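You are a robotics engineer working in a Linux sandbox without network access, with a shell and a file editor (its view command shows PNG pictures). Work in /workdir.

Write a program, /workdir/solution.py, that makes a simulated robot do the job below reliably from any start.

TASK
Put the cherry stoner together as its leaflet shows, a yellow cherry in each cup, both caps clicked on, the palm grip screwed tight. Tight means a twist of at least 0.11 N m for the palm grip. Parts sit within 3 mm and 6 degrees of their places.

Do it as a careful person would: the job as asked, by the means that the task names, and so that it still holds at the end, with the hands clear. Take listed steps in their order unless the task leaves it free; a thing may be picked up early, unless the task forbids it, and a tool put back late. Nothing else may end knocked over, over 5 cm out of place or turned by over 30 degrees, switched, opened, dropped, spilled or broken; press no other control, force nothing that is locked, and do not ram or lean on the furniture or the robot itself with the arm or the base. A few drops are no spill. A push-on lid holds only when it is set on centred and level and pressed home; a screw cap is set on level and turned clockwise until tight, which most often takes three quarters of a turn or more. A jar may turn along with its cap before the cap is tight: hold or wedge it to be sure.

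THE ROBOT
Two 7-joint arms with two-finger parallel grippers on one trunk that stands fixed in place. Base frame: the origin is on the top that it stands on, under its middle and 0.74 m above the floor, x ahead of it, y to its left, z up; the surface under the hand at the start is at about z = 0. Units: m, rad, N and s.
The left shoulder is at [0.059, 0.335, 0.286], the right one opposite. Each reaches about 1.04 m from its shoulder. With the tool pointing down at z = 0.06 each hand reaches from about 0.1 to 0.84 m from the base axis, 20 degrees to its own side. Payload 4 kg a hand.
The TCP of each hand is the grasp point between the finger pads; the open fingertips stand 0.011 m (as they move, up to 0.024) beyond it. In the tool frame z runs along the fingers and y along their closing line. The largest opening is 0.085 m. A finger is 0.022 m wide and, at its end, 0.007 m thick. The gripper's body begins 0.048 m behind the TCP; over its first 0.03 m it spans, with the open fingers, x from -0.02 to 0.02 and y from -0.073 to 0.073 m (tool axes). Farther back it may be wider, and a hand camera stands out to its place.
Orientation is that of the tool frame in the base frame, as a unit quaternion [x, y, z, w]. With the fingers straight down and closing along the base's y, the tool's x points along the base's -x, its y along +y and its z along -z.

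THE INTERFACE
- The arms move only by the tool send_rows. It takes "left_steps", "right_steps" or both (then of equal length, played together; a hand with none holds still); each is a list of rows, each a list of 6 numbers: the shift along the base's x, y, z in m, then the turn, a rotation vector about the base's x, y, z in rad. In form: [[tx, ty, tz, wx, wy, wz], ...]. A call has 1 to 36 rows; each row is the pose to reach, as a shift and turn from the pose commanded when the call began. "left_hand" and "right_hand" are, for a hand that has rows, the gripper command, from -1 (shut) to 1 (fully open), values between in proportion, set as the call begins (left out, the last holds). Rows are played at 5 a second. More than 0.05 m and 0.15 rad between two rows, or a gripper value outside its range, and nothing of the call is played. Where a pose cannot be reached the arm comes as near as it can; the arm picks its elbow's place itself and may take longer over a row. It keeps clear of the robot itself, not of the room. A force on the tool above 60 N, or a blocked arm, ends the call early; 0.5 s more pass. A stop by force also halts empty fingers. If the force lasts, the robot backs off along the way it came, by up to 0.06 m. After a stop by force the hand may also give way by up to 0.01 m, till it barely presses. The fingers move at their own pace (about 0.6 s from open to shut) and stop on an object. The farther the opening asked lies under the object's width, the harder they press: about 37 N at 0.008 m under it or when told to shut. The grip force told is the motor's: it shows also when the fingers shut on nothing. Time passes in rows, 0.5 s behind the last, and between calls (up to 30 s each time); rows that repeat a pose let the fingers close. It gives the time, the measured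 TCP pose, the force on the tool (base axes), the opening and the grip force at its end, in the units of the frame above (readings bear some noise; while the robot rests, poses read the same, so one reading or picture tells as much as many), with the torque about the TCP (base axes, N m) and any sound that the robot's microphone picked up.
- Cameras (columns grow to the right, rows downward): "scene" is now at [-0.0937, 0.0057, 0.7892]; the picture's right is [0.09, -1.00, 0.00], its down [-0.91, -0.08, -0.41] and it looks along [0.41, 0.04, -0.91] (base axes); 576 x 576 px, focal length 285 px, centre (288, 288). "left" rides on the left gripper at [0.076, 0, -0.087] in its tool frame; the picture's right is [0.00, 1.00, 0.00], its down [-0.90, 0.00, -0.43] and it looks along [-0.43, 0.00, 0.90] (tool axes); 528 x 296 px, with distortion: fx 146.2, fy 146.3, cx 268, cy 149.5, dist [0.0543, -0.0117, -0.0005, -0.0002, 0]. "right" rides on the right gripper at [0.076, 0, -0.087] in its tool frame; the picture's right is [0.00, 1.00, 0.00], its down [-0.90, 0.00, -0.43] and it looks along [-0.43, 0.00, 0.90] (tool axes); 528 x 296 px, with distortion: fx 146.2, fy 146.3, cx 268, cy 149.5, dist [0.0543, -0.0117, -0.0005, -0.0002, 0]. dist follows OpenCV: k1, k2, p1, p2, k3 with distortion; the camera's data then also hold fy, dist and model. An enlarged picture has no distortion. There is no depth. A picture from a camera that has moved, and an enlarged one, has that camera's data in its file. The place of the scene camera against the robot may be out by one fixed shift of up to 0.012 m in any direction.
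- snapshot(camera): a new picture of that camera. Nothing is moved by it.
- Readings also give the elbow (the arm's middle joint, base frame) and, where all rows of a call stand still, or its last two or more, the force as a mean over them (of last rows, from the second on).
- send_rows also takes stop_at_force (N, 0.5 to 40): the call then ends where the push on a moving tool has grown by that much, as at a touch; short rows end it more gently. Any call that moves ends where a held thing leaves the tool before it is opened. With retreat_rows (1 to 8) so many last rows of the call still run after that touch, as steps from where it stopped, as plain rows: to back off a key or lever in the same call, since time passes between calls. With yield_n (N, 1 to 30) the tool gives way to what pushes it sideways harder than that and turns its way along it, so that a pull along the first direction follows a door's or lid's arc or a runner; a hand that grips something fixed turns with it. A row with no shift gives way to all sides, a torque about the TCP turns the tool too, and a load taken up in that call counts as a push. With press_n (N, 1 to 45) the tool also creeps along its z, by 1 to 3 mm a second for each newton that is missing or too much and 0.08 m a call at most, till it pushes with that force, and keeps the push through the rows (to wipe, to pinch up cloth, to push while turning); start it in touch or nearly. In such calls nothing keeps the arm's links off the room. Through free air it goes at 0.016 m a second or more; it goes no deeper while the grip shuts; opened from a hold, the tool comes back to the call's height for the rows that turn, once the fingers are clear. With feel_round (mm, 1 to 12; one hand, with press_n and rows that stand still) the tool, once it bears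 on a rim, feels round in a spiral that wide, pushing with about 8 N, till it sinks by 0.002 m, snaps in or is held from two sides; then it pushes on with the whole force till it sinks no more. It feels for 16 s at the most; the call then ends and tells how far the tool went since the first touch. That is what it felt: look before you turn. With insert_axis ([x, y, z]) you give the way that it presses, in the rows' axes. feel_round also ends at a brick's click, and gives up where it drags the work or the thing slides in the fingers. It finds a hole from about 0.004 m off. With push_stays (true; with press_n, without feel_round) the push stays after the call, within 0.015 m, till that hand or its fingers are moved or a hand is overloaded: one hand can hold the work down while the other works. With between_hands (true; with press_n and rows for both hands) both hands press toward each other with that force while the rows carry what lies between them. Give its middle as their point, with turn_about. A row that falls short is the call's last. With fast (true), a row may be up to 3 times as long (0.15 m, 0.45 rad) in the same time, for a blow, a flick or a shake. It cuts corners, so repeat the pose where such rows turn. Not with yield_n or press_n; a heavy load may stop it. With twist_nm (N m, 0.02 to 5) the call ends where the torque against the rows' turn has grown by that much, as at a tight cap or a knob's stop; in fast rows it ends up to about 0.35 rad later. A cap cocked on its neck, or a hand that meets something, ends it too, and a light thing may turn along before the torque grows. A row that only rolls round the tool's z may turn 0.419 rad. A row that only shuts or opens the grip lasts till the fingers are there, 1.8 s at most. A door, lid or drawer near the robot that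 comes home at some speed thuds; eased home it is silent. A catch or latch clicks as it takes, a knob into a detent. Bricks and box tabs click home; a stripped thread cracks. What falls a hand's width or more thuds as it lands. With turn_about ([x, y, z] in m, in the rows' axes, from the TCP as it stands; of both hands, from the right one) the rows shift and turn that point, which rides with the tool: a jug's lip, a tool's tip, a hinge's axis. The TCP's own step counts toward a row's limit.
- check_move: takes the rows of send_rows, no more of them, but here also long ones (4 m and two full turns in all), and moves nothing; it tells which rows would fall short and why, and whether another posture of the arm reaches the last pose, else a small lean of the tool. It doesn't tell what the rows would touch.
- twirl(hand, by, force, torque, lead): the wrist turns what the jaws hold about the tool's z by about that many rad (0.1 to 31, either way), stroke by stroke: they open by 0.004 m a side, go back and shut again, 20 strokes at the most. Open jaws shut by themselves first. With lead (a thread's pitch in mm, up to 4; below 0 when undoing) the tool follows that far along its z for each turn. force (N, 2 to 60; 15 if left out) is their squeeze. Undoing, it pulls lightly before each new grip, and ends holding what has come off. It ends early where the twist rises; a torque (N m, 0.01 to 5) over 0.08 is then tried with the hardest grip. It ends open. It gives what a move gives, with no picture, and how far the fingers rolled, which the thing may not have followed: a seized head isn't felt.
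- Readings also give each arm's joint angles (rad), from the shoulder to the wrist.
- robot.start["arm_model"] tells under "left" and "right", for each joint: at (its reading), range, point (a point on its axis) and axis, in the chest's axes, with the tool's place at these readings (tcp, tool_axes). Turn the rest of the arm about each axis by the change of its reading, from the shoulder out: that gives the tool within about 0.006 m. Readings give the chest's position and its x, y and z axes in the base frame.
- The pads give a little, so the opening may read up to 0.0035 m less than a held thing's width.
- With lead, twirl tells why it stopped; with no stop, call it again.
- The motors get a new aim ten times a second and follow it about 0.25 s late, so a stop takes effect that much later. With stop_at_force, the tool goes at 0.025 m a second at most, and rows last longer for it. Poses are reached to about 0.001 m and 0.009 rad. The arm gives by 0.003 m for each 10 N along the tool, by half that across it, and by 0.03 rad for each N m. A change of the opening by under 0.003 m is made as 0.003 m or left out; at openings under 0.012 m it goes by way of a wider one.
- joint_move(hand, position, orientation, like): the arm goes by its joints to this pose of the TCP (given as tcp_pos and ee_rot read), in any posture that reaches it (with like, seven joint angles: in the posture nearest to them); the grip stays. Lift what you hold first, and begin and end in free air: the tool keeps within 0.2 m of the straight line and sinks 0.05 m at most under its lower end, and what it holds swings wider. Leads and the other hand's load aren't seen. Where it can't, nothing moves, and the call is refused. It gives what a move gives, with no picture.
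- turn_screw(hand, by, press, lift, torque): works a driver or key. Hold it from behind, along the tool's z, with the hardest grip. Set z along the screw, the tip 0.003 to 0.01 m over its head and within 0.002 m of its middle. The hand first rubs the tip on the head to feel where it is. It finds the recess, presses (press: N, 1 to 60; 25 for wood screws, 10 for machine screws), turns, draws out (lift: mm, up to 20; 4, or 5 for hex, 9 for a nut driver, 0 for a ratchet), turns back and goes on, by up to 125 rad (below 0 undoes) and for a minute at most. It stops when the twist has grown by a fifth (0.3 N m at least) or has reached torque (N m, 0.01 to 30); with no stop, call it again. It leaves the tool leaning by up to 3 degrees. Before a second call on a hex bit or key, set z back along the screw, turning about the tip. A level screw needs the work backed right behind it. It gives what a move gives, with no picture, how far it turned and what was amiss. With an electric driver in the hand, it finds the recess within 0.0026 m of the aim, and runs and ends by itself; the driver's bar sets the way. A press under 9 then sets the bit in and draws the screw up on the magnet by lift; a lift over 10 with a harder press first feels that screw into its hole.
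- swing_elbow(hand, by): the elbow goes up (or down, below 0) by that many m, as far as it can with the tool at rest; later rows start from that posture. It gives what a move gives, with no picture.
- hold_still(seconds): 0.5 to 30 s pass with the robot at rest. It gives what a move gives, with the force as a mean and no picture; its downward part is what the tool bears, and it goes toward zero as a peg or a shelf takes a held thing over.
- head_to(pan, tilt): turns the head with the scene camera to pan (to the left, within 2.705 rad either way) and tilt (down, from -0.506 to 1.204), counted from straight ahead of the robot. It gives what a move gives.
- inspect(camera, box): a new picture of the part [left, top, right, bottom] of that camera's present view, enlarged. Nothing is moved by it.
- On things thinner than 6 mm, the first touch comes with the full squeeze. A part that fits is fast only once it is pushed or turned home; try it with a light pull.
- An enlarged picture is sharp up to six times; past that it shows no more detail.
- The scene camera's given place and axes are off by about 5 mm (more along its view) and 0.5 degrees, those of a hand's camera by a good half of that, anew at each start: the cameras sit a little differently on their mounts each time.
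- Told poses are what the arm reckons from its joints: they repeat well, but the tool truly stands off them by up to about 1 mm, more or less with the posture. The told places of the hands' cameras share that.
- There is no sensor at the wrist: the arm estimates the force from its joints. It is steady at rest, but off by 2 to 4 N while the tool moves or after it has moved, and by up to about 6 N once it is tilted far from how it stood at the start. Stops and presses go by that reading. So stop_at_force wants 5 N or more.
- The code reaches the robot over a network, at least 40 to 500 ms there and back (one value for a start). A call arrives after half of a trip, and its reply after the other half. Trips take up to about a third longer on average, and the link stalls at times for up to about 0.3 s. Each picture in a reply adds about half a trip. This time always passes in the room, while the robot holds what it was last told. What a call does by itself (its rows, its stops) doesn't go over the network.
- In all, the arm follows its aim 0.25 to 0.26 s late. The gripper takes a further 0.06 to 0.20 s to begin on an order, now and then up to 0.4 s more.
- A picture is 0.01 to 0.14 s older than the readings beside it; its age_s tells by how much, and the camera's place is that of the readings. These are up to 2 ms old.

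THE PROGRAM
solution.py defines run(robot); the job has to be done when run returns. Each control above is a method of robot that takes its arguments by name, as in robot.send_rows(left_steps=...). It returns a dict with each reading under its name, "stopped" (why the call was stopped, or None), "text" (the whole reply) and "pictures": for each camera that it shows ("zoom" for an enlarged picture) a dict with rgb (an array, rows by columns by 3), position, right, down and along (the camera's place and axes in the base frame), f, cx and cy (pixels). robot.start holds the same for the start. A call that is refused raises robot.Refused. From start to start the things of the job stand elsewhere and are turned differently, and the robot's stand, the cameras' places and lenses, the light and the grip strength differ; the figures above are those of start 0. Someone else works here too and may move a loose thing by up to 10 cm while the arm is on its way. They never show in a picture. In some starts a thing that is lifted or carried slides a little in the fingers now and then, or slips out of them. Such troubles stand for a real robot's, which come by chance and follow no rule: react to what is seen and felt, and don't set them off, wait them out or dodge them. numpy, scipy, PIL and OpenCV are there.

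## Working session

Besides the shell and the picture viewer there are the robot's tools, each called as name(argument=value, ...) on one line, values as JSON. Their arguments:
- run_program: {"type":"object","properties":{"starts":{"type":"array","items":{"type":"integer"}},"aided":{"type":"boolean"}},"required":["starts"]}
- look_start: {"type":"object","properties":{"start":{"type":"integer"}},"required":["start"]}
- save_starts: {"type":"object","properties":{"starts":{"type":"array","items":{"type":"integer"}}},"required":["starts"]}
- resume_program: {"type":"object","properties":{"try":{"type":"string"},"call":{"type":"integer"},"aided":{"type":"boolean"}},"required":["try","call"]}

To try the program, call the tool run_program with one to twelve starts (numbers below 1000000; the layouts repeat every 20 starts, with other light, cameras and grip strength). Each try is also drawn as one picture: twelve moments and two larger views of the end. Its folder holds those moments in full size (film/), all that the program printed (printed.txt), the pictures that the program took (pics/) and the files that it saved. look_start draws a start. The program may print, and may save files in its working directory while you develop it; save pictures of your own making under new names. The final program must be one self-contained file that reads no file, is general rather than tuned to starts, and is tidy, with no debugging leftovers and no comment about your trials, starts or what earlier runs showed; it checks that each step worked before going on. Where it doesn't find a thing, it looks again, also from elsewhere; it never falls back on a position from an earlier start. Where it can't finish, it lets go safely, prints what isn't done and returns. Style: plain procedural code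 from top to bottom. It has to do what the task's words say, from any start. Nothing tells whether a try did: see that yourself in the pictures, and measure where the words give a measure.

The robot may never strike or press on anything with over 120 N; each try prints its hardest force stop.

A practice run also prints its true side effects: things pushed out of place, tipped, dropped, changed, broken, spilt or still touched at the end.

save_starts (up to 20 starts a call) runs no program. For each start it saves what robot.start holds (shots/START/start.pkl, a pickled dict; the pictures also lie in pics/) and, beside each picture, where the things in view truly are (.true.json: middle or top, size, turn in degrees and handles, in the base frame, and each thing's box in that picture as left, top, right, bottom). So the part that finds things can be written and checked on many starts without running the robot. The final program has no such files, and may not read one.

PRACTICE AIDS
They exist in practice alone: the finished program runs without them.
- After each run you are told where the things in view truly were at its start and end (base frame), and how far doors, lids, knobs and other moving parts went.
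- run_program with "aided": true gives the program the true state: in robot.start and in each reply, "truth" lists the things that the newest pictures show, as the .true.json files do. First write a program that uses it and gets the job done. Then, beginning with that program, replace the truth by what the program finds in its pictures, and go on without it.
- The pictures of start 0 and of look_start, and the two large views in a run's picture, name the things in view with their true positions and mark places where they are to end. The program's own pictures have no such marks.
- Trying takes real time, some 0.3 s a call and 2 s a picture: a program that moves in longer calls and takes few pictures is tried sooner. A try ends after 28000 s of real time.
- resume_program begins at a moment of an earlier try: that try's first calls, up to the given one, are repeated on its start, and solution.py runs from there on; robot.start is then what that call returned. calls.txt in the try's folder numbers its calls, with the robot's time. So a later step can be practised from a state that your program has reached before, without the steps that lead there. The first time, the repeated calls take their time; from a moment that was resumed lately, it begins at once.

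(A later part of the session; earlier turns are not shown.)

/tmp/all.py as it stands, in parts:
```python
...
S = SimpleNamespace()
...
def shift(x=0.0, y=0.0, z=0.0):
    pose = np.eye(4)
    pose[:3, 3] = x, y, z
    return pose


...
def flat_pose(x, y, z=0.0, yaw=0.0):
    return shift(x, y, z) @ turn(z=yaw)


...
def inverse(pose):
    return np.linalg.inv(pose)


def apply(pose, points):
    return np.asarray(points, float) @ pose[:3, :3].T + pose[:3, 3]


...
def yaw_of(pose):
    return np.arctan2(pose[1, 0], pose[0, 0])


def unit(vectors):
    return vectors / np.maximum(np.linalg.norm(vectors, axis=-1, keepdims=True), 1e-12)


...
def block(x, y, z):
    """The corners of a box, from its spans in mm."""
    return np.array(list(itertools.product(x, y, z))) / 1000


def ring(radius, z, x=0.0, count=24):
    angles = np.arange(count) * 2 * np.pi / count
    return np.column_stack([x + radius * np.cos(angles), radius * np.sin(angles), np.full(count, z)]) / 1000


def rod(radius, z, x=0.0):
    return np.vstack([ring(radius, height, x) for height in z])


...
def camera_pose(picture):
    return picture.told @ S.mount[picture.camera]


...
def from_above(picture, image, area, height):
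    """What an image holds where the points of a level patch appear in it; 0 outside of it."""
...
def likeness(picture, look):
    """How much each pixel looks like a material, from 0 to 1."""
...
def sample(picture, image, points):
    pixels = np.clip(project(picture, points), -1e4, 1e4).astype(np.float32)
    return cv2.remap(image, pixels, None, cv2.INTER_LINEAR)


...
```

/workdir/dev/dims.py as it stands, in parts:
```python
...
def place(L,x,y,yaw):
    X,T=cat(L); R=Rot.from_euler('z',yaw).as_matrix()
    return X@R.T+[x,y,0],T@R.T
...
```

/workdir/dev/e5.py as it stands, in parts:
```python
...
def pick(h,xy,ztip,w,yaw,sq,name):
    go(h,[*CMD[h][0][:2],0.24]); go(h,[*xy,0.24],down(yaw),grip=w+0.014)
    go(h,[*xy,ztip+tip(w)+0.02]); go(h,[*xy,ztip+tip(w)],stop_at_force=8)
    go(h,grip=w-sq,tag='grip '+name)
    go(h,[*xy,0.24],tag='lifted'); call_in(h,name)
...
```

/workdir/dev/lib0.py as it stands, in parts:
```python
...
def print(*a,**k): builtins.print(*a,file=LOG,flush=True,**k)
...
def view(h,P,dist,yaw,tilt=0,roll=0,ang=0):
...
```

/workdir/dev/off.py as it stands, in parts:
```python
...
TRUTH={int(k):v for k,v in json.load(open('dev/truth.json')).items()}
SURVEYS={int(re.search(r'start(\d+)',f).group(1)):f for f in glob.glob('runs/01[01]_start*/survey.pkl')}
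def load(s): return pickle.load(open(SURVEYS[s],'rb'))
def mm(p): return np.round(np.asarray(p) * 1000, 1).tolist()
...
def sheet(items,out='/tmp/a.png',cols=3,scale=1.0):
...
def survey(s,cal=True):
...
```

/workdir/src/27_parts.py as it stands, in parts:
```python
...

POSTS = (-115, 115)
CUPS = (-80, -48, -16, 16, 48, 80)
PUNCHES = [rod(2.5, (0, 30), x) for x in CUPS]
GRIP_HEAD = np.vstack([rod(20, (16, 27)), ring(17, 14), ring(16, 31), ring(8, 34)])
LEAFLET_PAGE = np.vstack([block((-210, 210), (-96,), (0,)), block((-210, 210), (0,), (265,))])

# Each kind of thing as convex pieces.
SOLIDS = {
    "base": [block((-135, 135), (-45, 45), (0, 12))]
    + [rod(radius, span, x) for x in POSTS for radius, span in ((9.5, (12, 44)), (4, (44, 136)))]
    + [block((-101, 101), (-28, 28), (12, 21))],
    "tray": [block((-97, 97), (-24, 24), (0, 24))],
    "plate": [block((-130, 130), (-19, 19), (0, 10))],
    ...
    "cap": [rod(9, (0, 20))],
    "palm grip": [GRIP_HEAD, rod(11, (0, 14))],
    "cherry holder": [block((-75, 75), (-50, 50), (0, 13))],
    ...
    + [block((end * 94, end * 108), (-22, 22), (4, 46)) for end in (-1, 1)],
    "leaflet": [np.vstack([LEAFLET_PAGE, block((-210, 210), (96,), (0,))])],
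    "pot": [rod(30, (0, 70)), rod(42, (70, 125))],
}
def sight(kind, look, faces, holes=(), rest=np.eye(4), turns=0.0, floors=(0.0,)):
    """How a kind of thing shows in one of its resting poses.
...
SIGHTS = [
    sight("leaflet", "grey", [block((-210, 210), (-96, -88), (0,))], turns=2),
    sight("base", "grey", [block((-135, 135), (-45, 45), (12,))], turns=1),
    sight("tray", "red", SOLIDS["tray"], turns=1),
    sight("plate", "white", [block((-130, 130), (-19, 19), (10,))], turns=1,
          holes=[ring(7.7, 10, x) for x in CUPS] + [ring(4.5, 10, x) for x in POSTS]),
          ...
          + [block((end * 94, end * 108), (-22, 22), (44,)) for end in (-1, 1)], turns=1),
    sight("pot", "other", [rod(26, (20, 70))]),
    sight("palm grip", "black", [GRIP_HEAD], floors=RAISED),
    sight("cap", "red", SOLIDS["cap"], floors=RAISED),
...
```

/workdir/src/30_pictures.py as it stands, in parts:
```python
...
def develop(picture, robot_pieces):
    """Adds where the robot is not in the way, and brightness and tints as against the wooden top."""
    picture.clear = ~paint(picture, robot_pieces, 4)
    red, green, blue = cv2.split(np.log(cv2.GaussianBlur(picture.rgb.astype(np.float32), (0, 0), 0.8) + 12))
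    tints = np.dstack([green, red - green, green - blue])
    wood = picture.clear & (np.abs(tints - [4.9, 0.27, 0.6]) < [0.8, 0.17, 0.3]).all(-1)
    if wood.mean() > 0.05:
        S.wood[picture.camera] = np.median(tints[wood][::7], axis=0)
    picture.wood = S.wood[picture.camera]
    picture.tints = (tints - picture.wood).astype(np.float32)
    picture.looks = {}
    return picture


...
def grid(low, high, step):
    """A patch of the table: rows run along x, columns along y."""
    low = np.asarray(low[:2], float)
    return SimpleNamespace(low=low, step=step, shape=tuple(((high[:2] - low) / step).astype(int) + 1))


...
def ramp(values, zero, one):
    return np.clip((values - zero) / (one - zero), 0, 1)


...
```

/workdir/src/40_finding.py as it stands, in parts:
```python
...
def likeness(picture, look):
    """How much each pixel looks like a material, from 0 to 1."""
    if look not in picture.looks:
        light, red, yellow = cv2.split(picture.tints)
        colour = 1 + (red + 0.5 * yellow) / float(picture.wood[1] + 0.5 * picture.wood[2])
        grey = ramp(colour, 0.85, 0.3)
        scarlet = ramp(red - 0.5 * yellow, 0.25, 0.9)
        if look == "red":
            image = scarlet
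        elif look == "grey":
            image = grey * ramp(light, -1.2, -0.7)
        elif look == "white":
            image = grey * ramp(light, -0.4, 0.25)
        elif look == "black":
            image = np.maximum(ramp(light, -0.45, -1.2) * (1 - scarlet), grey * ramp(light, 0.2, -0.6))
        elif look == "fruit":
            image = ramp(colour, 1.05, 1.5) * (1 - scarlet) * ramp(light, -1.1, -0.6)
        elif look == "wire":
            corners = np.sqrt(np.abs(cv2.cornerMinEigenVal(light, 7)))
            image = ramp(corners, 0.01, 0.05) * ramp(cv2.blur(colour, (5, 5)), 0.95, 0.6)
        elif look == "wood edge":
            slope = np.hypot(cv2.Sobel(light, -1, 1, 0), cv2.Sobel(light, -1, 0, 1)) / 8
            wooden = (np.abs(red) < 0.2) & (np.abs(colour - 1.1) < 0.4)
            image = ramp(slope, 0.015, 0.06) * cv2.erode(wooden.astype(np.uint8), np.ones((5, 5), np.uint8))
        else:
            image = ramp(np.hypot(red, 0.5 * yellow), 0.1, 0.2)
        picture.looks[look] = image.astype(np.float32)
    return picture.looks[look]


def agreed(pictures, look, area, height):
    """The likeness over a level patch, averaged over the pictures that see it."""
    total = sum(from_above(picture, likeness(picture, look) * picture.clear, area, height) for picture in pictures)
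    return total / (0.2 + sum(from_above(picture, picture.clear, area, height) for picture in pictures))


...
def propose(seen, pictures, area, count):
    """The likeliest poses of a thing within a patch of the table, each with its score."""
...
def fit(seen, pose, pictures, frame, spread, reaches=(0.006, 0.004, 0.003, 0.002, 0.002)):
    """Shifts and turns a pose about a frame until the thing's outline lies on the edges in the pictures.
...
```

View /tmp/a.png

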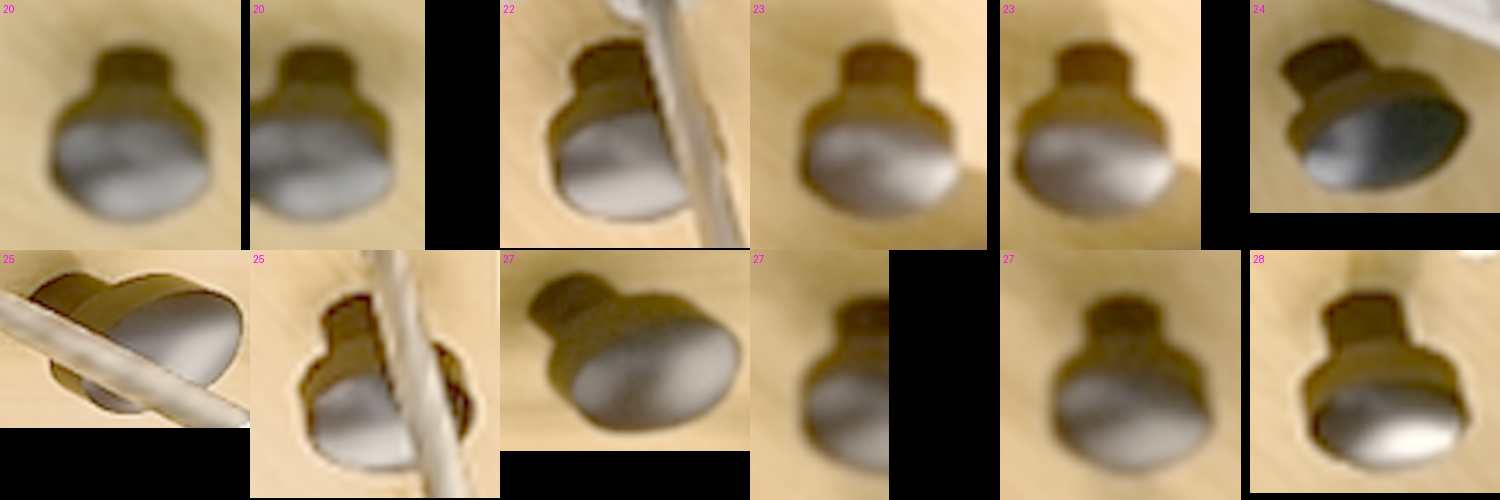

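```bash
cd /workdir; python3 - <<'E'
s=open('src/27_parts.py').read()
s=s.replace("GRIP_HEAD = np.vstack([rod(20, (16, 27)), ring(17, 14), ring(16, 31), ring(8, 34)])\nLEAFLET_PAGE = np.vstack([block((-210, 210), (-96,), (0,)), block((-210, 210), (0,), (265,))])\n","GRIP_HEAD = np.vstack([ring(11, 15), rod(20, (18.5, 27)), ring(16, 31), ring(8, 34)])\n")
s=s.replace('''"leaflet": [np.vstack([LEAFLET_PAGE, block((-210, 210), (96,), (0,))])],
    "pot": [rod(30, (0, 70)), rod(42, (70, 125))],''','''"hidden bar holder": [block((-150, 150), (-22, 22), (0, 4))]
    + [block((end * 55, end * 150), (-22, 22), (4, 46)) for end in (-1, 1)],
    "leaflet": [np.vstack([block((-210, 210), (4, -188), (0,)), block((-210, 210), (-92,), (265,))])],''')
s=s.replace('''[block((-210, 210), (-96, -88), (0,))], turns=2)''','''[block((-210, 210), (-4, 4), (0,))], turns=1)''')
s=s.replace('''    sight("pot", "other", [rod(26, (20, 70))]),\n''','')
s=s.replace("rod(11, (0, 14))","rod(11, (0, 15))")
open('src/27_parts.py','w').write(s)
s=open('src/40_finding.py').read()
s=s.replace('''        else:
            image = ramp(np.hypot(red, 0.5 * yellow), 0.1, 0.2)
        picture.looks[look] = image.astype(np.float32)
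    return picture.looks[look]''','''        else:
            image = np.maximum(ramp(np.abs(red - 0.45 * yellow), 0.15, 0.25), ramp(colour, 1.3, 1.5))
            image = np.maximum(image, ramp(light, -0.9, -1.2))
        picture.look, picture.likeness = look, image.astype(np.float32)
    return picture.likeness''').replace("if look not in picture.looks:","if look != picture.look:")
s+='''def gaps_to(pieces, points):
    """How far points lie outside the boxes round these pieces; below 0 inside."""
    lows, highs = (np.array([pick(piece, axis=0) for piece in pieces]) for pick in (np.min, np.max))
    excess = np.maximum(lows - points[:, None], points[:, None] - highs)
    return (np.linalg.norm(np.maximum(excess, 0), axis=2) + np.minimum(excess.max(2), 0)).min(1)


def middle(thing):
    return apply(thing.pose, SOLIDS[thing.kind][0].mean(0))


def taken(place, things):
    """Whether a point lies within one of these things, or among the clutter."""
    return (any(gaps_to(SOLIDS[thing.kind], apply(inverse(thing.pose), [place]))[0] < 0.002 for thing in things)
            or np.any(np.linalg.norm(S.clutter - place[:2], axis=1) < 0.012))


def pin_down(seen, pose, pictures):
    """A thing with its pose refined from a rough one, and with how well it matches the pictures."""
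    thing = SimpleNamespace(kind=seen.kind, seen=seen, pose=pose, mounted=False)
    spin = 0.1 * (seen.turns > 0)
    tilt = 0.03 * (seen.kind in ("plate", "bar"))
    thing.pose, shares = fit(seen, pose, pictures, shift(*middle(thing)), [0.005] * 3 + [tilt, tilt, spin])
    upright = thing.pose @ inverse(seen.rest)
    level = flat_pose(*upright[:2, 3], 0, yaw_of(upright)) @ seen.rest
    corners = SOLIDS[seen.kind][0]
    if np.abs(apply(level, corners) - apply(thing.pose, corners)).max() < 0.0045 or seen.kind not in PARTS:
        thing.pose, shares = fit(seen, level, pictures, shift(*middle(thing)), [0.005, 0.005, 0, 0, 0, spin],
                                 (0.003, 0.002))
    thing.match = shares[:3].mean()
    return thing


def search(kind, count, pictures, area, known):
    """Up to so many things of a kind that the pictures show within a patch, besides the known ones."""
    proposals = [(score, seen, pose) for seen in SIGHTS if seen.kind == kind
                 for score, pose in propose(seen, pictures, area, 60) if score > 0.1
                 and not taken(apply(pose, SOLIDS[kind][0].mean(0)), known)]
    proposals.sort(key=lambda proposal: -proposal[0])
    candidates = [pin_down(seen, pose, pictures) for _, seen, pose in proposals[:2 * count + 4]]
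    found = []
    for thing in sorted(candidates, key=lambda thing: -thing.match):
        if thing.match > LEAST_MATCH and len(found) < count and not taken(middle(thing), known + found):
            found.append(thing)
    return found


def find_clutter(pictures, area, known):
    """Spots where something else stands that is tall and not of wood."""
    solid = np.min([agreed(pictures, "gaudy", area, height) for height in (0.02, 0.045, 0.07)], axis=0)
    solid = cv2.morphologyEx((solid > 0.7).astype(np.uint8), cv2.MORPH_OPEN, np.ones((7, 7), np.uint8))
    spots = np.argwhere(solid[::4, ::4]) * 4 * area.step + area.low
    return np.array([spot for spot in spots if not taken(np.r_[spot, 0.005], known)]).reshape(-1, 2)


'''
open('src/40_finding.py','w').write(s)
s=open('src/30_pictures.py').read().replace("picture.looks = {}","picture.look = None"); open('src/30_pictures.py','w').write(s)
s=open('src/27_parts.py').read()
s=s.replace("POSTS = (-115, 115)",'PARTS = {"tray": 1, "plate": 1, "bar": 1, "palm grip": 1, "cap": 2, "cherry": 6, "spring": 2}\nLEAST_MATCH = 0.3\nPOSTS = (-115, 115)'); open('src/27_parts.py','w').write(s)
E
cat > dev/det.py <<'E'
exec(open('/workdir/dev/off.py').read())
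A=grid(np.array([0.0,-0.6]),np.array([0.75,0.65]),0.002)
def centre(kind,pose):
    p=np.vstack(SOLIDS[kind]); return apply(pose,(p.min(0)+p.max(0))/2)
for s in map(int,sys.argv[1:]):
    P=sum(survey(s),[]); S.clutter=np.zeros((0,2)); known=[]; out=[]; t0=time.time()
    for k in ('leaflet','base','tray','plate','bar','clutter','cherry holder','spring holder','bar holder','palm grip','cap','cherry','spring'):
        if k=='clutter':
            S.clutter=find_clutter(P,A,known); out.append('clutter %d y%s'%(len(S.clutter),mm(np.percentile(S.clutter[:,1],[0,100])) if len(S.clutter) else '')); continue
        if k=='bar holder' and [t for t in known if t.kind=='bar' and t.pose[2,2]>.9]: continue
        T=[t for t in TRUTH[s%20] if t['kind']=={'palm grip':'grip'}.get(k,k)]
        n=PARTS.get(k,1); F=search(k,n+1,P,A,known); known+=F[:n]; o=[]
        for i,f in enumerate(F):
            c=centre(k,f.pose); e=min([(c-t['centre']) for t in T]+[np.ones(3)],key=np.linalg.norm); d=np.linalg.norm(e)*1000
            o.append(('x' if i>=n else '')+'%d'%(f.match*100)+('L' if f.pose[2,2]<.5 else '')+('' if i>=n and d>10 or d<2.5 or not T else '(%.0f %.0f %.0f)'%tuple(e*1000) if d<20 else '(@%d,%d)'%tuple(c[:2]*1000)))
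        out.append(k[:2]+k.split()[-1][:1]+' '+' '.join(o)+(' MISSING' if len(F)<n else ''))
    print(s,'%.0fs'%(time.time()-t0),'; '.join(out),flush=True)
    pickle.dump((known,S.clutter),open(f'/tmp/world{s}.pkl','wb'))
E
export OMP_NUM_THREADS=1; (python3 dev/det.py 20 21 22 23 24 25 26 27 28 29 > /tmp/o1 & python3 dev/det.py 30 31 32 33 34 35 36 37 38 39 46 > /tmp/o2; wait); cat /tmp/o1 /tmp/o2
```

```text
20 21s lel 78 x32; bab 91 x37; trt 94 x43; plp 96 x42; bab 97; clutter 64 y[-552.0, -416.0]; chh 91 x33; sph 83 x36; pag 86 x57; cac 86 81; chc 84 80 80 77 76 68 x54; sps 82 82 x55
21 21s lel 77 x30; bab 90 x31; trt 81; plp 95; bab 96; clutter 158 y[-600.0, -368.0]; chh 88; sph 53(15 10 -0) x48; pag 85 x64; cac 87 87 x33; chc 86 86(-3 -1 -0) 83 78 77(-2 -2 -0) 58(@227,203) x52; sps 79 76L x51
22 22s lel 76; bab 90 x37; trt 93; plp 98 x49; bab 97 x37; clutter 56 y[-544.0, -424.0]; chh 92; sph 85 x56; pag 89 x39; cac 88 85 x41; chc 87 86 84 81 77 74 x51; sps 87 81 x54
23 22s lel 77 x49; bab 89 x51; trt 93; plp 96 x45; bab 96; clutter 55 y[-544.0, -424.0]; chh 90; sph 88 x51; pag 82 x30; cac 85 84(2 1 -0); chc 84 83 81 75 74 70(3 1 -0) x51; sps 81 72 x54L
24 25s lel 77; bab 89 x34; trt 92; plp 98 x54; bab 86L; clutter 65 y[-552.0, -416.0]; chh 89 x33; sph 85 x45; bah 66 x44; pag 85 x52; cac 88 85 x63; chc 84 83 81(-0 -3 -0) 81 79(-0 -3 -0) 68(2 -3 -5) x60; sps 81 78 x57
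25 22s lel 77; bab 87; trt 92 x35; plp 95 x45; bab 97 x33; clutter 78 y[-552.0, 296.0]; chh 88; sph 76 x51; pag 86 x54; cac 85 84 x39; chc 85 76 72 67 66 54(2 2 -0) x50; sps 85 76(-0 2 11) x58L
26 21s lel 85; bab 94(-2 -2 0) x77; trt 94; plp 97(-1 -3 -0) x48; bab 97; clutter 225 y[-600.0, -224.0]; chh 82(-2 -2 -1) x33; sph 82 x53; pag 87 x74; cac 89 82; chc 83 82(-3 -2 -0) 78(-3 -1 -0) 70(-2 -1 -5) 61(@294,-518) 53(@290,-468) x51; sps 87 86 x46
27 21s lel 77 x35; bab 91 x55; trt 93 x35; plp 97 x50; bab 96 x34; clutter 65 y[-552.0, 648.0]; chh 91; sph 87 x50; pag 82 x49; cac 87 83 x72; chc 85 84 73 72 69 67 x51; sps 84(-2 1 0) 79(-3 0 0) x53
28 22s lel 76 x51; bab 90; trt 91; plp 94 x38; bab 97; clutter 87 y[-552.0, -416.0]; chh 91 x53; sph 83 x51; pag 77 x51; cac 89 87 x32L; chc 82 81 80 79 69 67 x52; sps 80 75 x49
29 22s lel 74; bab 93 x77; trt 90 x39; plp 97 x47; bab 96 x30; clutter 198 y[-600.0, -320.0]; chh 95 x45; sph 83 x54; pag 87 x66; cac 87 86; chc 87 84 81 80 78 78 x53; sps 88 80 x47L
30 21s lel 78; bab 90 x45; trt 91 x35; plp 96 x39; bab 97 x30; clutter 314 y[-600.0, -224.0]; chh 89; sph 84 x36; pag 88 x76; cac 87 82 x33L; chc 85 80 76 73 70 69 x63; sps 89 81 x46
31 21s lel 76 x47; bab 91; trt 90 x48; plp 97 x46; bab 96; clutter 62 y[-544.0, -424.0]; chh 92 x48; sph 86 x38; pag 87 x52; cac 89 87 x54L; chc 88 82 81 80 78 77 x47; sps 85 83 x54
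32 21s lel 78 x47; bab 90 x43; trt 92 x34; plp 96 x51; bab 96; clutter 61 y[-544.0, -424.0]; chh 87; sph 82 x46; pag 80 x49; cac 91 88 x37; chc 87 86 83 79 77 76 x51; sps 85 84 x54
33 22s lel 76 x30; bab 92 x31; trt 93 x39; plp 97 x42; bab 97; clutter 113 y[-600.0, 648.0]; chh 80; sph 53(@249,-571) x48; pag 84 x64; cac 87 83 x50; chc 82 76 65 59(3 4 -6) 55(2 2 -5) 51(@432,305) x49; sps 85 85 x38
34 21s lel 77 x48; bab 89 x38; trt 88 x30; plp 97 x50; bab 96; clutter 67 y[-552.0, 304.0]; chh 89; sph 91 x48; pag 84 x57; cac 87 84; chc 87 86 86 79 78 70 x55; sps 91 76 x54
35 22s lel 76 x55; bab 91 x41; trt 89; plp 96 x50; bab 97 x36; clutter 142 y[-600.0, 648.0]; chh 89; sph 91 x59; pag 77 x64; cac 87 84 x43L; chc 87 86 82 82 79 73 x60; sps 80 66L(-14 1 -11) x66
36 22s lel 75 x47; bab 88 x55; trt 92 x37; plp 96 x45; bab 34(@732,-243); clutter 68 y[-600.0, -416.0]; chh 87 x33; sph 88 x44; pag 87 x53; cac 90 89; chc 88(3 0 -0) 82 82 80(3 -0 0) 79(3 1 -0) 77 x58; sps 80 80 x49L
37 20s lel 77 x50; bab 90 x33; trt 95 x38; plp 97 x41; bab 96; clutter 79 y[-600.0, 320.0]; chh 87; sph 83 x43; pag 81 x42; cac 83 83 x39; chc 91 87 84 83 81 75 x71; sps 84 81 x75L
38 25s lel 82; bab 92 x30; trt 94; plp 93; bab 86L; clutter 89 y[-600.0, 648.0]; chh 87; sph 80 x61; bah 63; pag 87 x50; cac 91 89 x48; chc 87 85 84 80 79 78(-2 -1 1) x55; sps 79 57L(@273,86) x41
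39 25s lel 77; bab 90 x32; trt 93; plp 88 x50; bab 84L; clutter 180 y[-600.0, -320.0]; chh 88; sph 84 x52; bah 63 x43; pag 79 x58; cac 86 83 x33L; chc 86 85 84 83 82 77 x65; sps 81 74 x52
46 21s lel 76 x30; bab 90 x48; trt 94 x48; plp 96 x41; bab 97; clutter 243 y[-600.0, -224.0]; chh 91; sph 91 x35; pag 85 x63; cac 90 76 x41; chc 87(-2 3 0) 85 84 81 81 79 x69; sps 81 70 x36
```

```bash
cd /workdir; cat > dev/show.py <<'E'
exec(open('/workdir/dev/off.py').read())
# args: start:x,y,z(mm):radius:look ...
items=[]
for a in sys.argv[1:]:
    s,c,R,look=a.split(':'); s=int(s); c=np.array([float(v) for v in c.split(',')])/1000; R=float(R)/1000
    V=survey(s); A=grid(c-R,c+R,R/75); P=sum(V,[])
    known,cl=pickle.load(open(f'/tmp/world{s}.pkl','rb'))
    row=[(a,agreed(P,look,A,c[2])[::-1,::-1])]; row2=[]
    for i,v in enumerate(V):
        im=np.zeros(A.shape+(3,),np.float32); lk=np.zeros(A.shape,np.float32)
        for p in v:
            w=from_above(p,p.clear,A,c[2])>0.99
            if w.any(): im[w]=from_above(p,p.rgb,A,c[2])[w]; lk[w]=from_above(p,likeness(p,look),A,c[2])[w]
        if (im.sum(2)>0).mean()>.4 and len(row)<11: row+=[(i,im[::-1,::-1].astype(np.uint8)),(i,lk[::-1,::-1])]
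    items+=row+[('',np.zeros((5,5)))]*(11-len(row))
sheet(items,cols=11)
E
python3 - <<'E'
import json
T=json.load(open('/workdir/dev/truth.json'))
for l,k in ((1,'spring holder'),(13,'spring holder'),(13,'cherry'),(5,'spring'),(15,'spring'),(18,'spring'),(16,'bar'),(4,'cherry')):
    print(l,k,[[round(c*1000) for c in t['centre']] for t in T[str(l)] if t['kind']==k])
E
```

```text
1 spring holder [[378, -220, 16]]
13 spring holder [[306, -260, 16]]
13 cherry [[82, 77, 12], [442, 169, 12], [120, 223, 12], [332, 316, 12], [474, 285, 12], [135, 104, 12]]
5 spring [[161, -189, 28], [165, -276, 28]]
15 spring [[143, -160, 28], [423, -166, 40]]
18 spring [[180, -91, 38], [329, -140, 28]]
16 bar [[165, -47, 17]]
4 cherry [[594, 227, 12], [346, 383, 12], [158, 126, 12], [506, 139, 12], [155, 357, 12], [389, 313, 12]]
```

```bash
cd /workdir; OMP_NUM_THREADS=1 python3 dev/show.py "21:378,-220,12:70:wood edge" "33:306,-260,12:70:wood edge" 33:82,77,12:30:fruit 33:120,223,12:30:fruit 33:135,104,12:30:fruit 25:161,-189,28:40:wire 35:423,-166,40:40:wire 38:180,-91,38:40:wire 36:165,-47,29:140:grey
```

```text
(no output)
```

View /tmp/a.png

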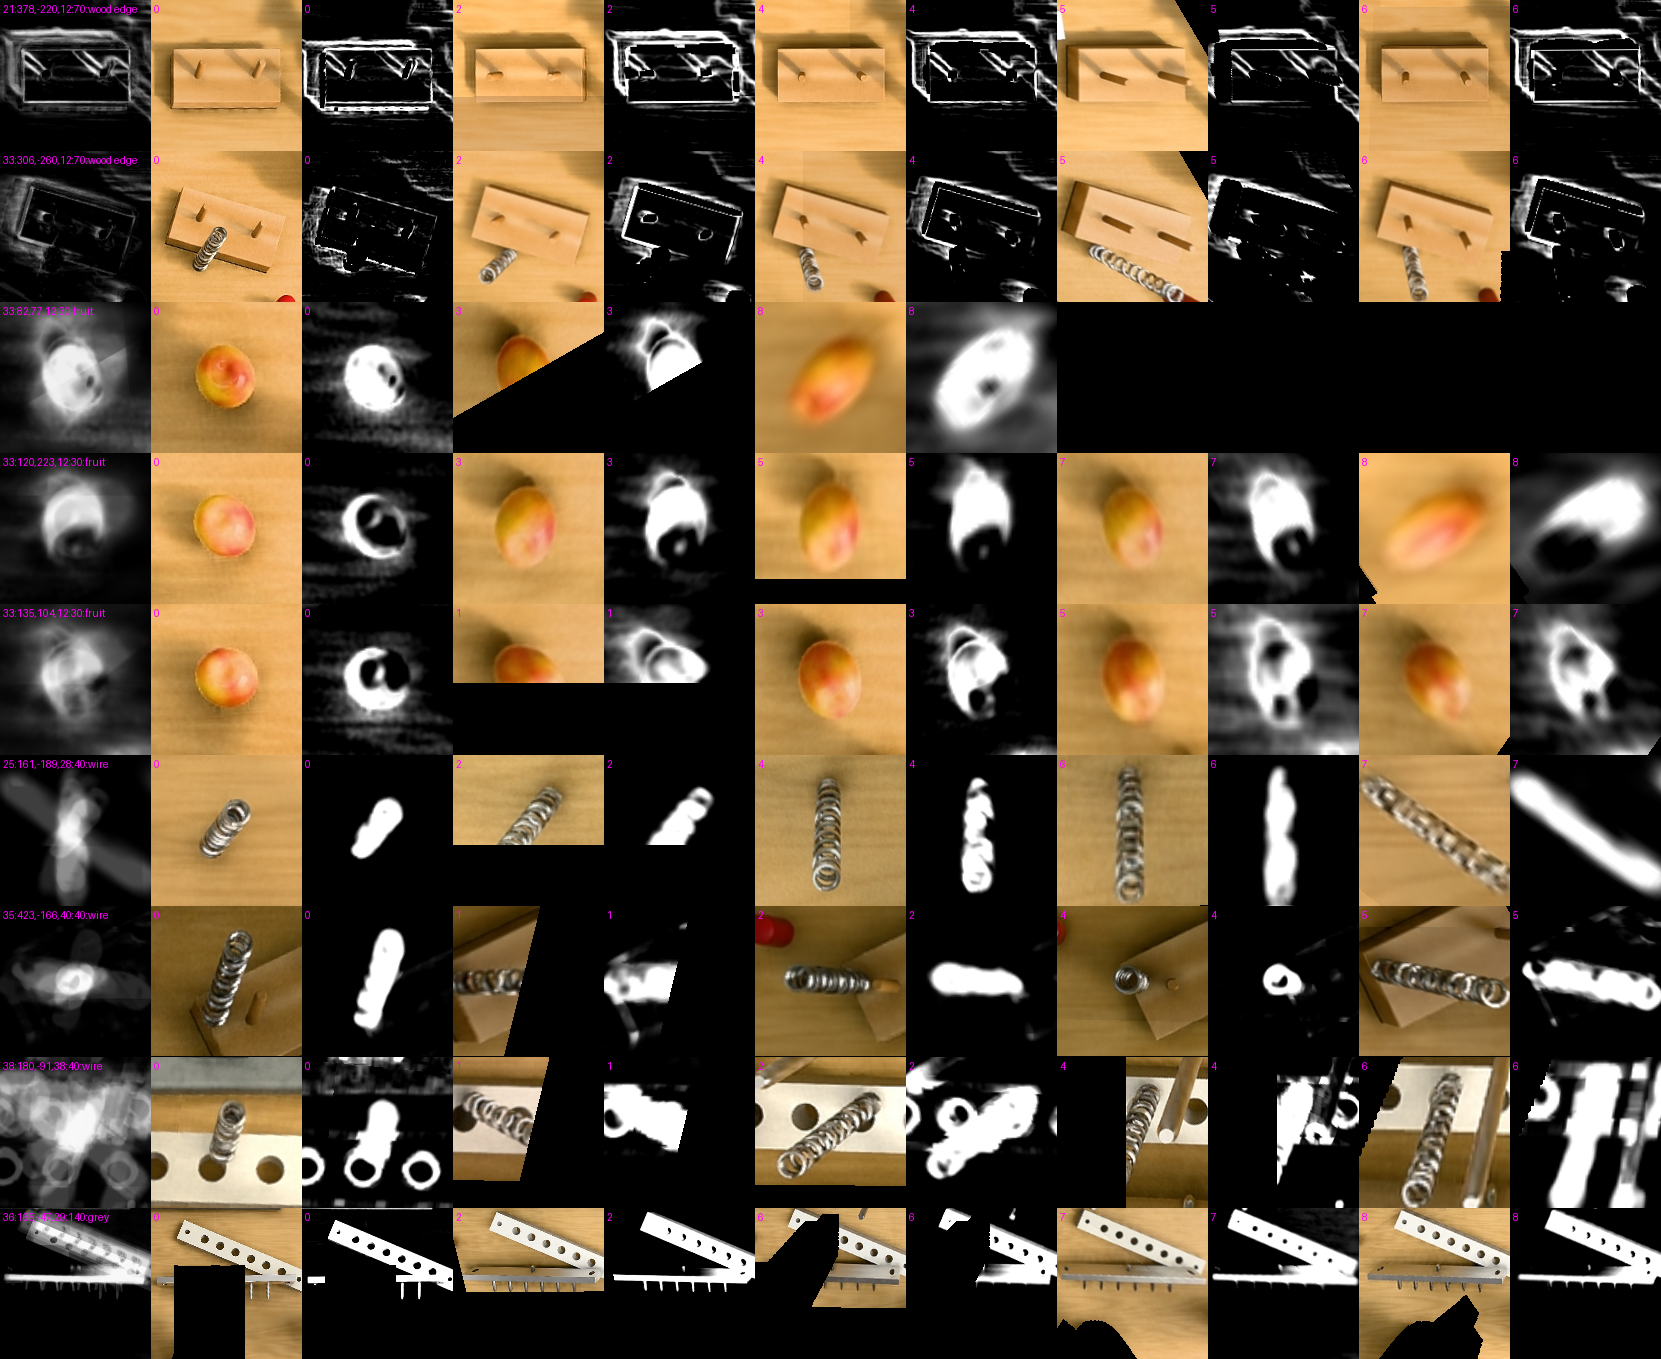

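```bash
cd /workdir; cp src/40_finding.py /tmp/40.bak; python3 - <<'E'
s=open('/workdir/src/40_finding.py').read()
s=s.replace('''        elif look == "wire":''','''        elif look == "hue":
            image = ramp(red - 0.45 * yellow, -0.12, 0.12)
        elif look == "yel":
            image = ramp(-yellow, -0.2, 0.2)
        elif look == "wire":''')
open('/workdir/src/40_finding.py','w').write(s)
E
OMP_NUM_THREADS=1 python3 dev/show.py "21:378,-220,12:70:hue" "33:306,-260,12:70:hue" "35:433,-211,12:70:hue" "24:473,-20,4:130:hue" "20:490,15,4:130:hue" "33:268,290,13:110:hue"  33:120,223,12:30:hue 33:135,104,12:30:hue 25:200,-4,12:30:hue; cp /tmp/40.bak src/40_finding.py
```

```text
(no output)
```

View /tmp/a.png

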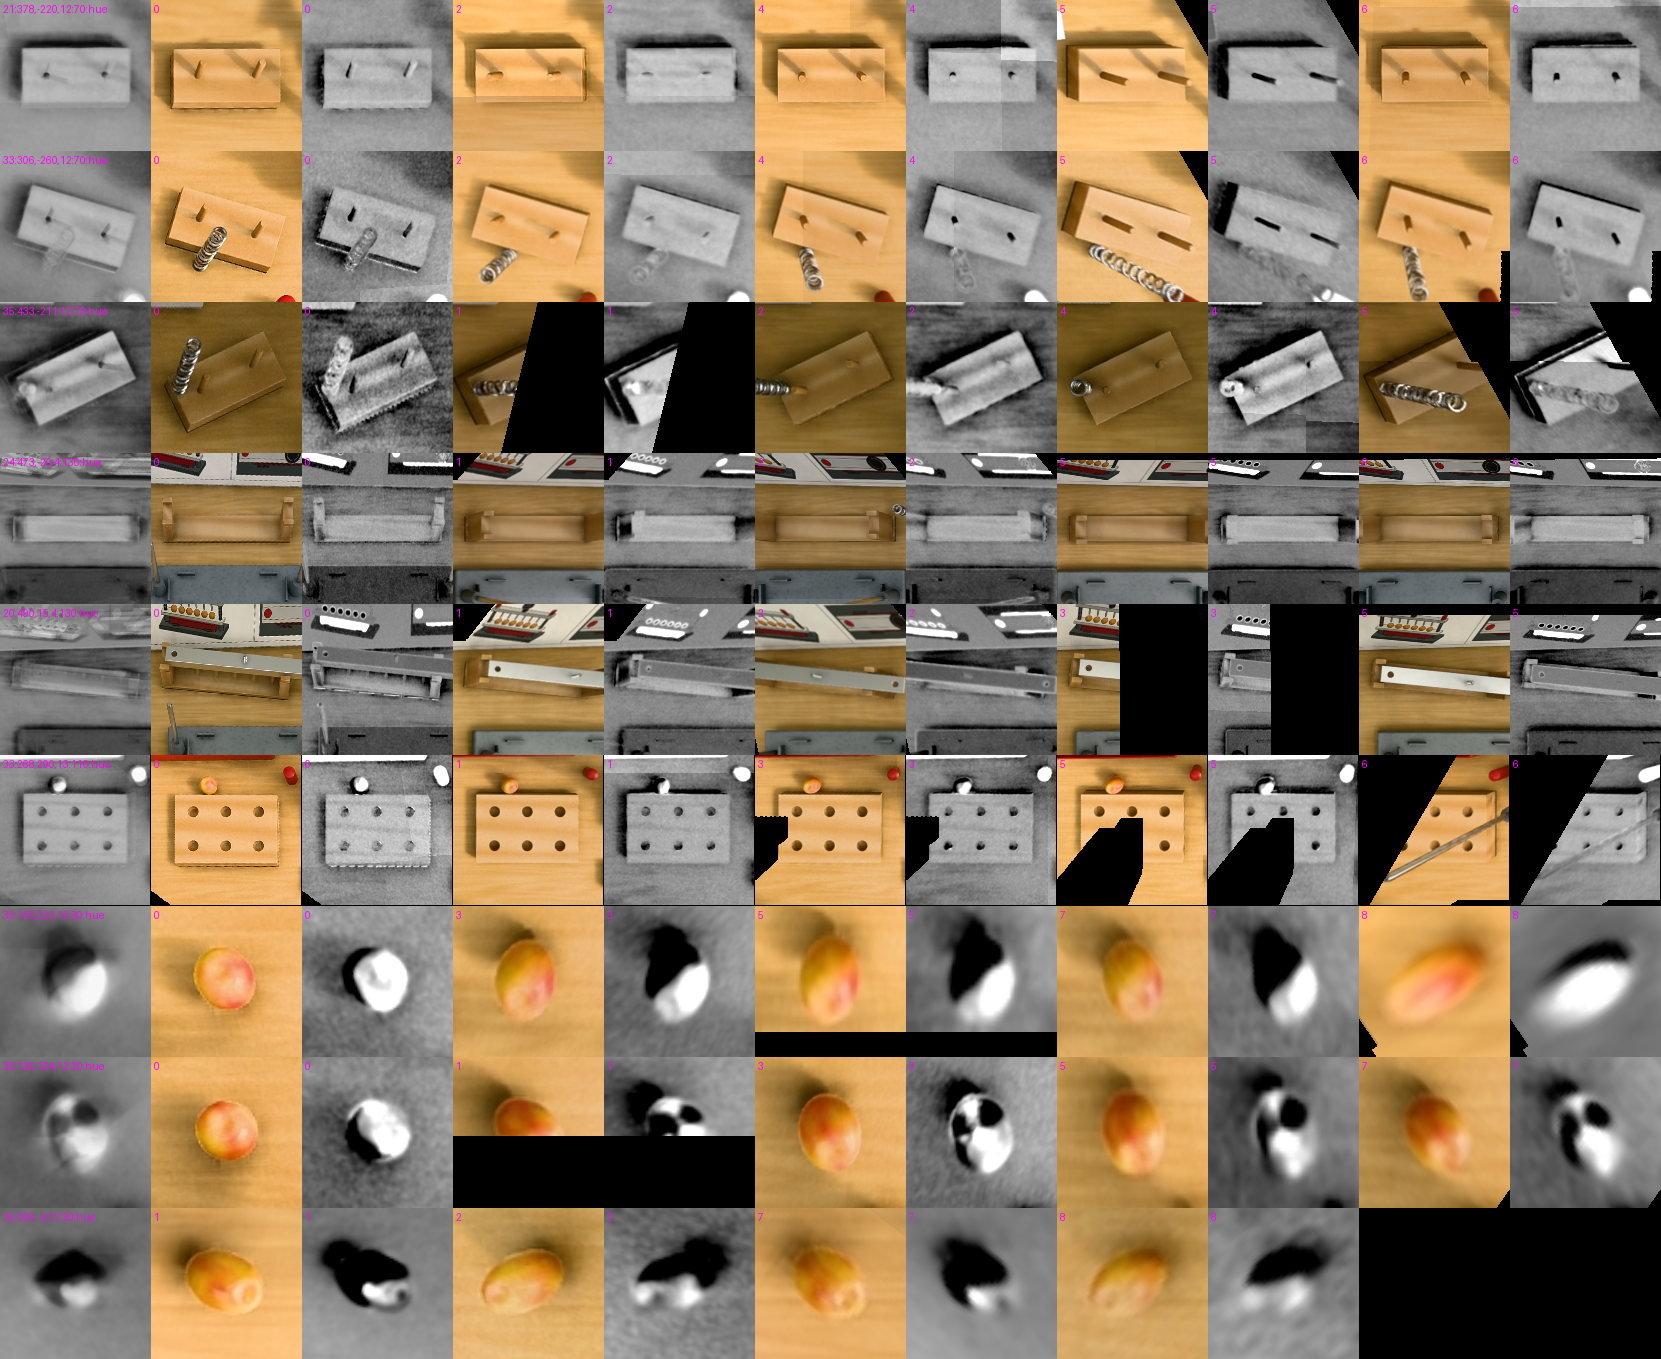

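```bash
cd /workdir; cat > /tmp/t.py <<'E'
exec(open('/workdir/dev/off.py').read())
rng=np.random.default_rng(0); X=[]
for s in SURVEYS:
    P=sum(survey(s),[]); known,_=pickle.load(open(f'/tmp/world{s}.pkl','rb'))
    for t in known:
        if t.kind!='cherry' or t.match<.7 or t.pose[2,3]>0: continue
        c=middle(t)
        for p in P:
            e=camera_pose(p)[:3,3]; d=unit(c-e); a=unit(np.cross(d,[.3,.9,.1])); b=np.cross(d,a)
            for lab,(r0,r1) in ((1,(.005,.0108)),(0,(.0132,.018))):
                an=rng.uniform(0,6.28,40); r=rng.uniform(r0,r1,40); pts=(c+r[:,None]*(np.cos(an)[:,None]*a+np.sin(an)[:,None]*b))[None]
                ok=sample(p,p.clear.view(np.uint8),pts)[0]>0
                v=sample(p,p.tints,pts)[0][ok]; X.append(np.column_stack([v,np.tile(p.wood,(len(v),1)),np.full(len(v),lab),np.full(len(v),s)]))
X=np.vstack(X); np.save('/tmp/X.npy',X); print(X.shape)
E
OMP_NUM_THREADS=1 python3 /tmp/t.py; cat > /tmp/u.py <<'E'
import numpy as np
from scipy.optimize import least_squares
np.set_printoptions(precision=3,suppress=True)
X=np.load('/tmp/X.npy'); l,r,y=X[:,:3].T; lab=X[:,6]; st=X[:,7]
colour=1+(r+.5*y)/(X[:,4]+.5*X[:,5]); hue=r-.45*y
keep=(hue<.45); ramp=lambda v,a,b:np.clip((v-a)/(b-a),0,1)
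def rep(n,p):
    e=(p-lab)**2; print(n,'%.4f'%e[keep].mean(),' '.join('%d'%(100*e[keep&(st==s)].mean()) for s in np.unique(st)))
rep('old',ramp(colour,1.05,1.5))
def f(w): return np.clip(np.maximum(w[0]+w[1]*l+w[2]*r+w[3]*y,w[4]+w[5]*l+w[6]*r+w[7]*y),0,1)
w=least_squares(lambda w:(f(w)-lab)[keep][::3],[0,0,5,-1,0,0,0,2]).x; print(w); rep('two',f(w))
def g(w): return np.clip(w[0]+w[1]*l+w[2]*r+w[3]*y,0,1)
w=least_squares(lambda w:(g(w)-lab)[keep][::3],[0,0,3,1]).x; print(w); rep('one',g(w))
def h(w): return np.clip(np.maximum(w[0]+w[1]*l+w[2]*hue,w[3]+w[4]*l+w[5]*(colour-1)),0,1)
w=least_squares(lambda w:(h(w)-lab)[keep][::3],[0,0,5,0,0,2]).x; print(w); rep('hs',h(w))
E
python3 /tmp/u.py
```

```text
(45737, 8)
old 0.1234 9 11 10 11 14 17 14 20 12 12 12 8 9 11 13 12 9 12 13 12 11
[-0.64   0.148 19.829 -7.761 -0.588  3.805  8.29   3.295]
two 0.0136 0 0 0 1 1 4 3 2 0 0 1 0 0 6 1 0 0 1 2 1 1
[-0.528  3.663 11.334  2.316]
one 0.0164 0 0 0 1 1 5 5 3 0 0 2 0 0 5 1 1 0 1 3 2 2
[-0.62   0.024 18.358 -0.625  4.     3.891]
hs 0.0129 0 0 0 1 1 4 2 3 0 0 1 0 0 5 0 0 0 0 2 1 1
```

```bash
cd /workdir; cat > /tmp/t.py <<'E'
exec(open('/workdir/dev/off.py').read())
rng=np.random.default_rng(0); X=[]
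for s in SURVEYS:
    P=sum(survey(s),[])
    for p in P:
        pts=np.column_stack([rng.uniform(.05,.5,400),rng.uniform(-.3,.4,400),np.zeros(400)])[None]
        ok=sample(p,p.clear.view(np.uint8),pts)[0]>0
        v=sample(p,p.tints,pts)[0][ok]; X.append(np.column_stack([v,np.tile(p.wood,(len(v),1)),np.full(len(v),0),np.full(len(v),s)]))
X=np.vstack(X); np.save('/tmp/X2.npy',X); print(X.shape)
E
OMP_NUM_THREADS=1 python3 /tmp/t.py; cat > /tmp/u.py <<'E'
import numpy as np
from scipy.optimize import least_squares
np.set_printoptions(precision=3,suppress=True)
A=np.load('/tmp/X.npy');X=np.vstack([A,np.load('/tmp/X2.npy')]); l,r,y=X[:,:3].T; lab=X[:,6]; st=X[:,7]; near=np.arange(len(X))<len(A)
colour=1+(r+.5*y)/(X[:,4]+.5*X[:,5]); hue=r-.45*y
keep=(hue<.45); ramp=lambda v,a,b:np.clip((v-a)/(b-a),0,1)
def rep(n,p):
    e=(p-lab)**2; print(n,'%.4f %.4f'%(e[keep&near].mean(),e[keep&~near].mean()),' '.join('%d/%d'%(100*e[keep&near&(st==s)].mean(),100*e[keep&~near&(st==s)].mean()) for s in np.unique(st)))
rep('old',ramp(colour,1.05,1.5))
for n,f,w in (('one',lambda w:w[0]+w[1]*l+w[2]*r+w[3]*y,[0,1,8,2]),('cap',lambda w:w[0]+w[1]*np.minimum(l,w[4])+w[2]*r+w[3]*y,[0,1,8,2,.05]),
   ('hs',lambda w:np.maximum(w[0]+w[1]*hue,w[2]+w[3]*np.minimum(l,w[5])+w[4]*(colour-1)),[-.6,10,-.6,3,3,.05])):
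    w=least_squares(lambda w:(np.clip(f(w),0,1)-lab)[keep][::3],w).x; print(w); rep(n,np.clip(f(w),0,1))
rep('hand',np.maximum(ramp(hue,.07,.15),ramp(colour+.7*np.minimum(l,.05),1.1,1.4)))
E
python3 /tmp/u.py
```

```text
(69634, 8)
old 0.1234 0.0558 9/4 11/7 10/4 11/4 14/4 17/5 14/3 20/4 12/8 12/6 12/4 8/4 9/3 11/7 13/5 12/8 9/5 12/5 13/9 12/4 11/6
[-0.656  3.162  9.215  2.559]
one 0.0189 0.0127 0/1 0/2 0/1 1/1 1/0 8/0 7/0 4/1 0/2 0/0 3/1 0/1 0/0 4/1 0/1 0/1 1/0 2/1 3/2 2/0 1/1
[-0.614  3.411  9.047  2.598  0.264]
cap 0.0190 0.0123 0/1 0/2 0/1 1/1 1/0 7/0 7/0 4/1 0/2 0/0 3/1 0/1 0/0 4/1 1/1 1/1 1/0 2/1 3/2 2/0 1/1
[-0.053  1.7   -0.753  4.114  3.954  0.259]
hs 0.0193 0.0118 0/1 0/1 0/1 2/1 1/0 7/0 6/0 4/1 0/1 0/0 3/0 0/1 0/1 5/1 0/1 1/1 1/1 2/1 3/1 2/0 1/0
hand 0.0287 0.0169 1/2 1/2 1/1 2/1 3/1 5/1 4/1 5/1 1/2 1/1 3/1 0/1 1/1 3/1 2/1 3/1 2/1 2/1 5/3 3/1 2/1
```

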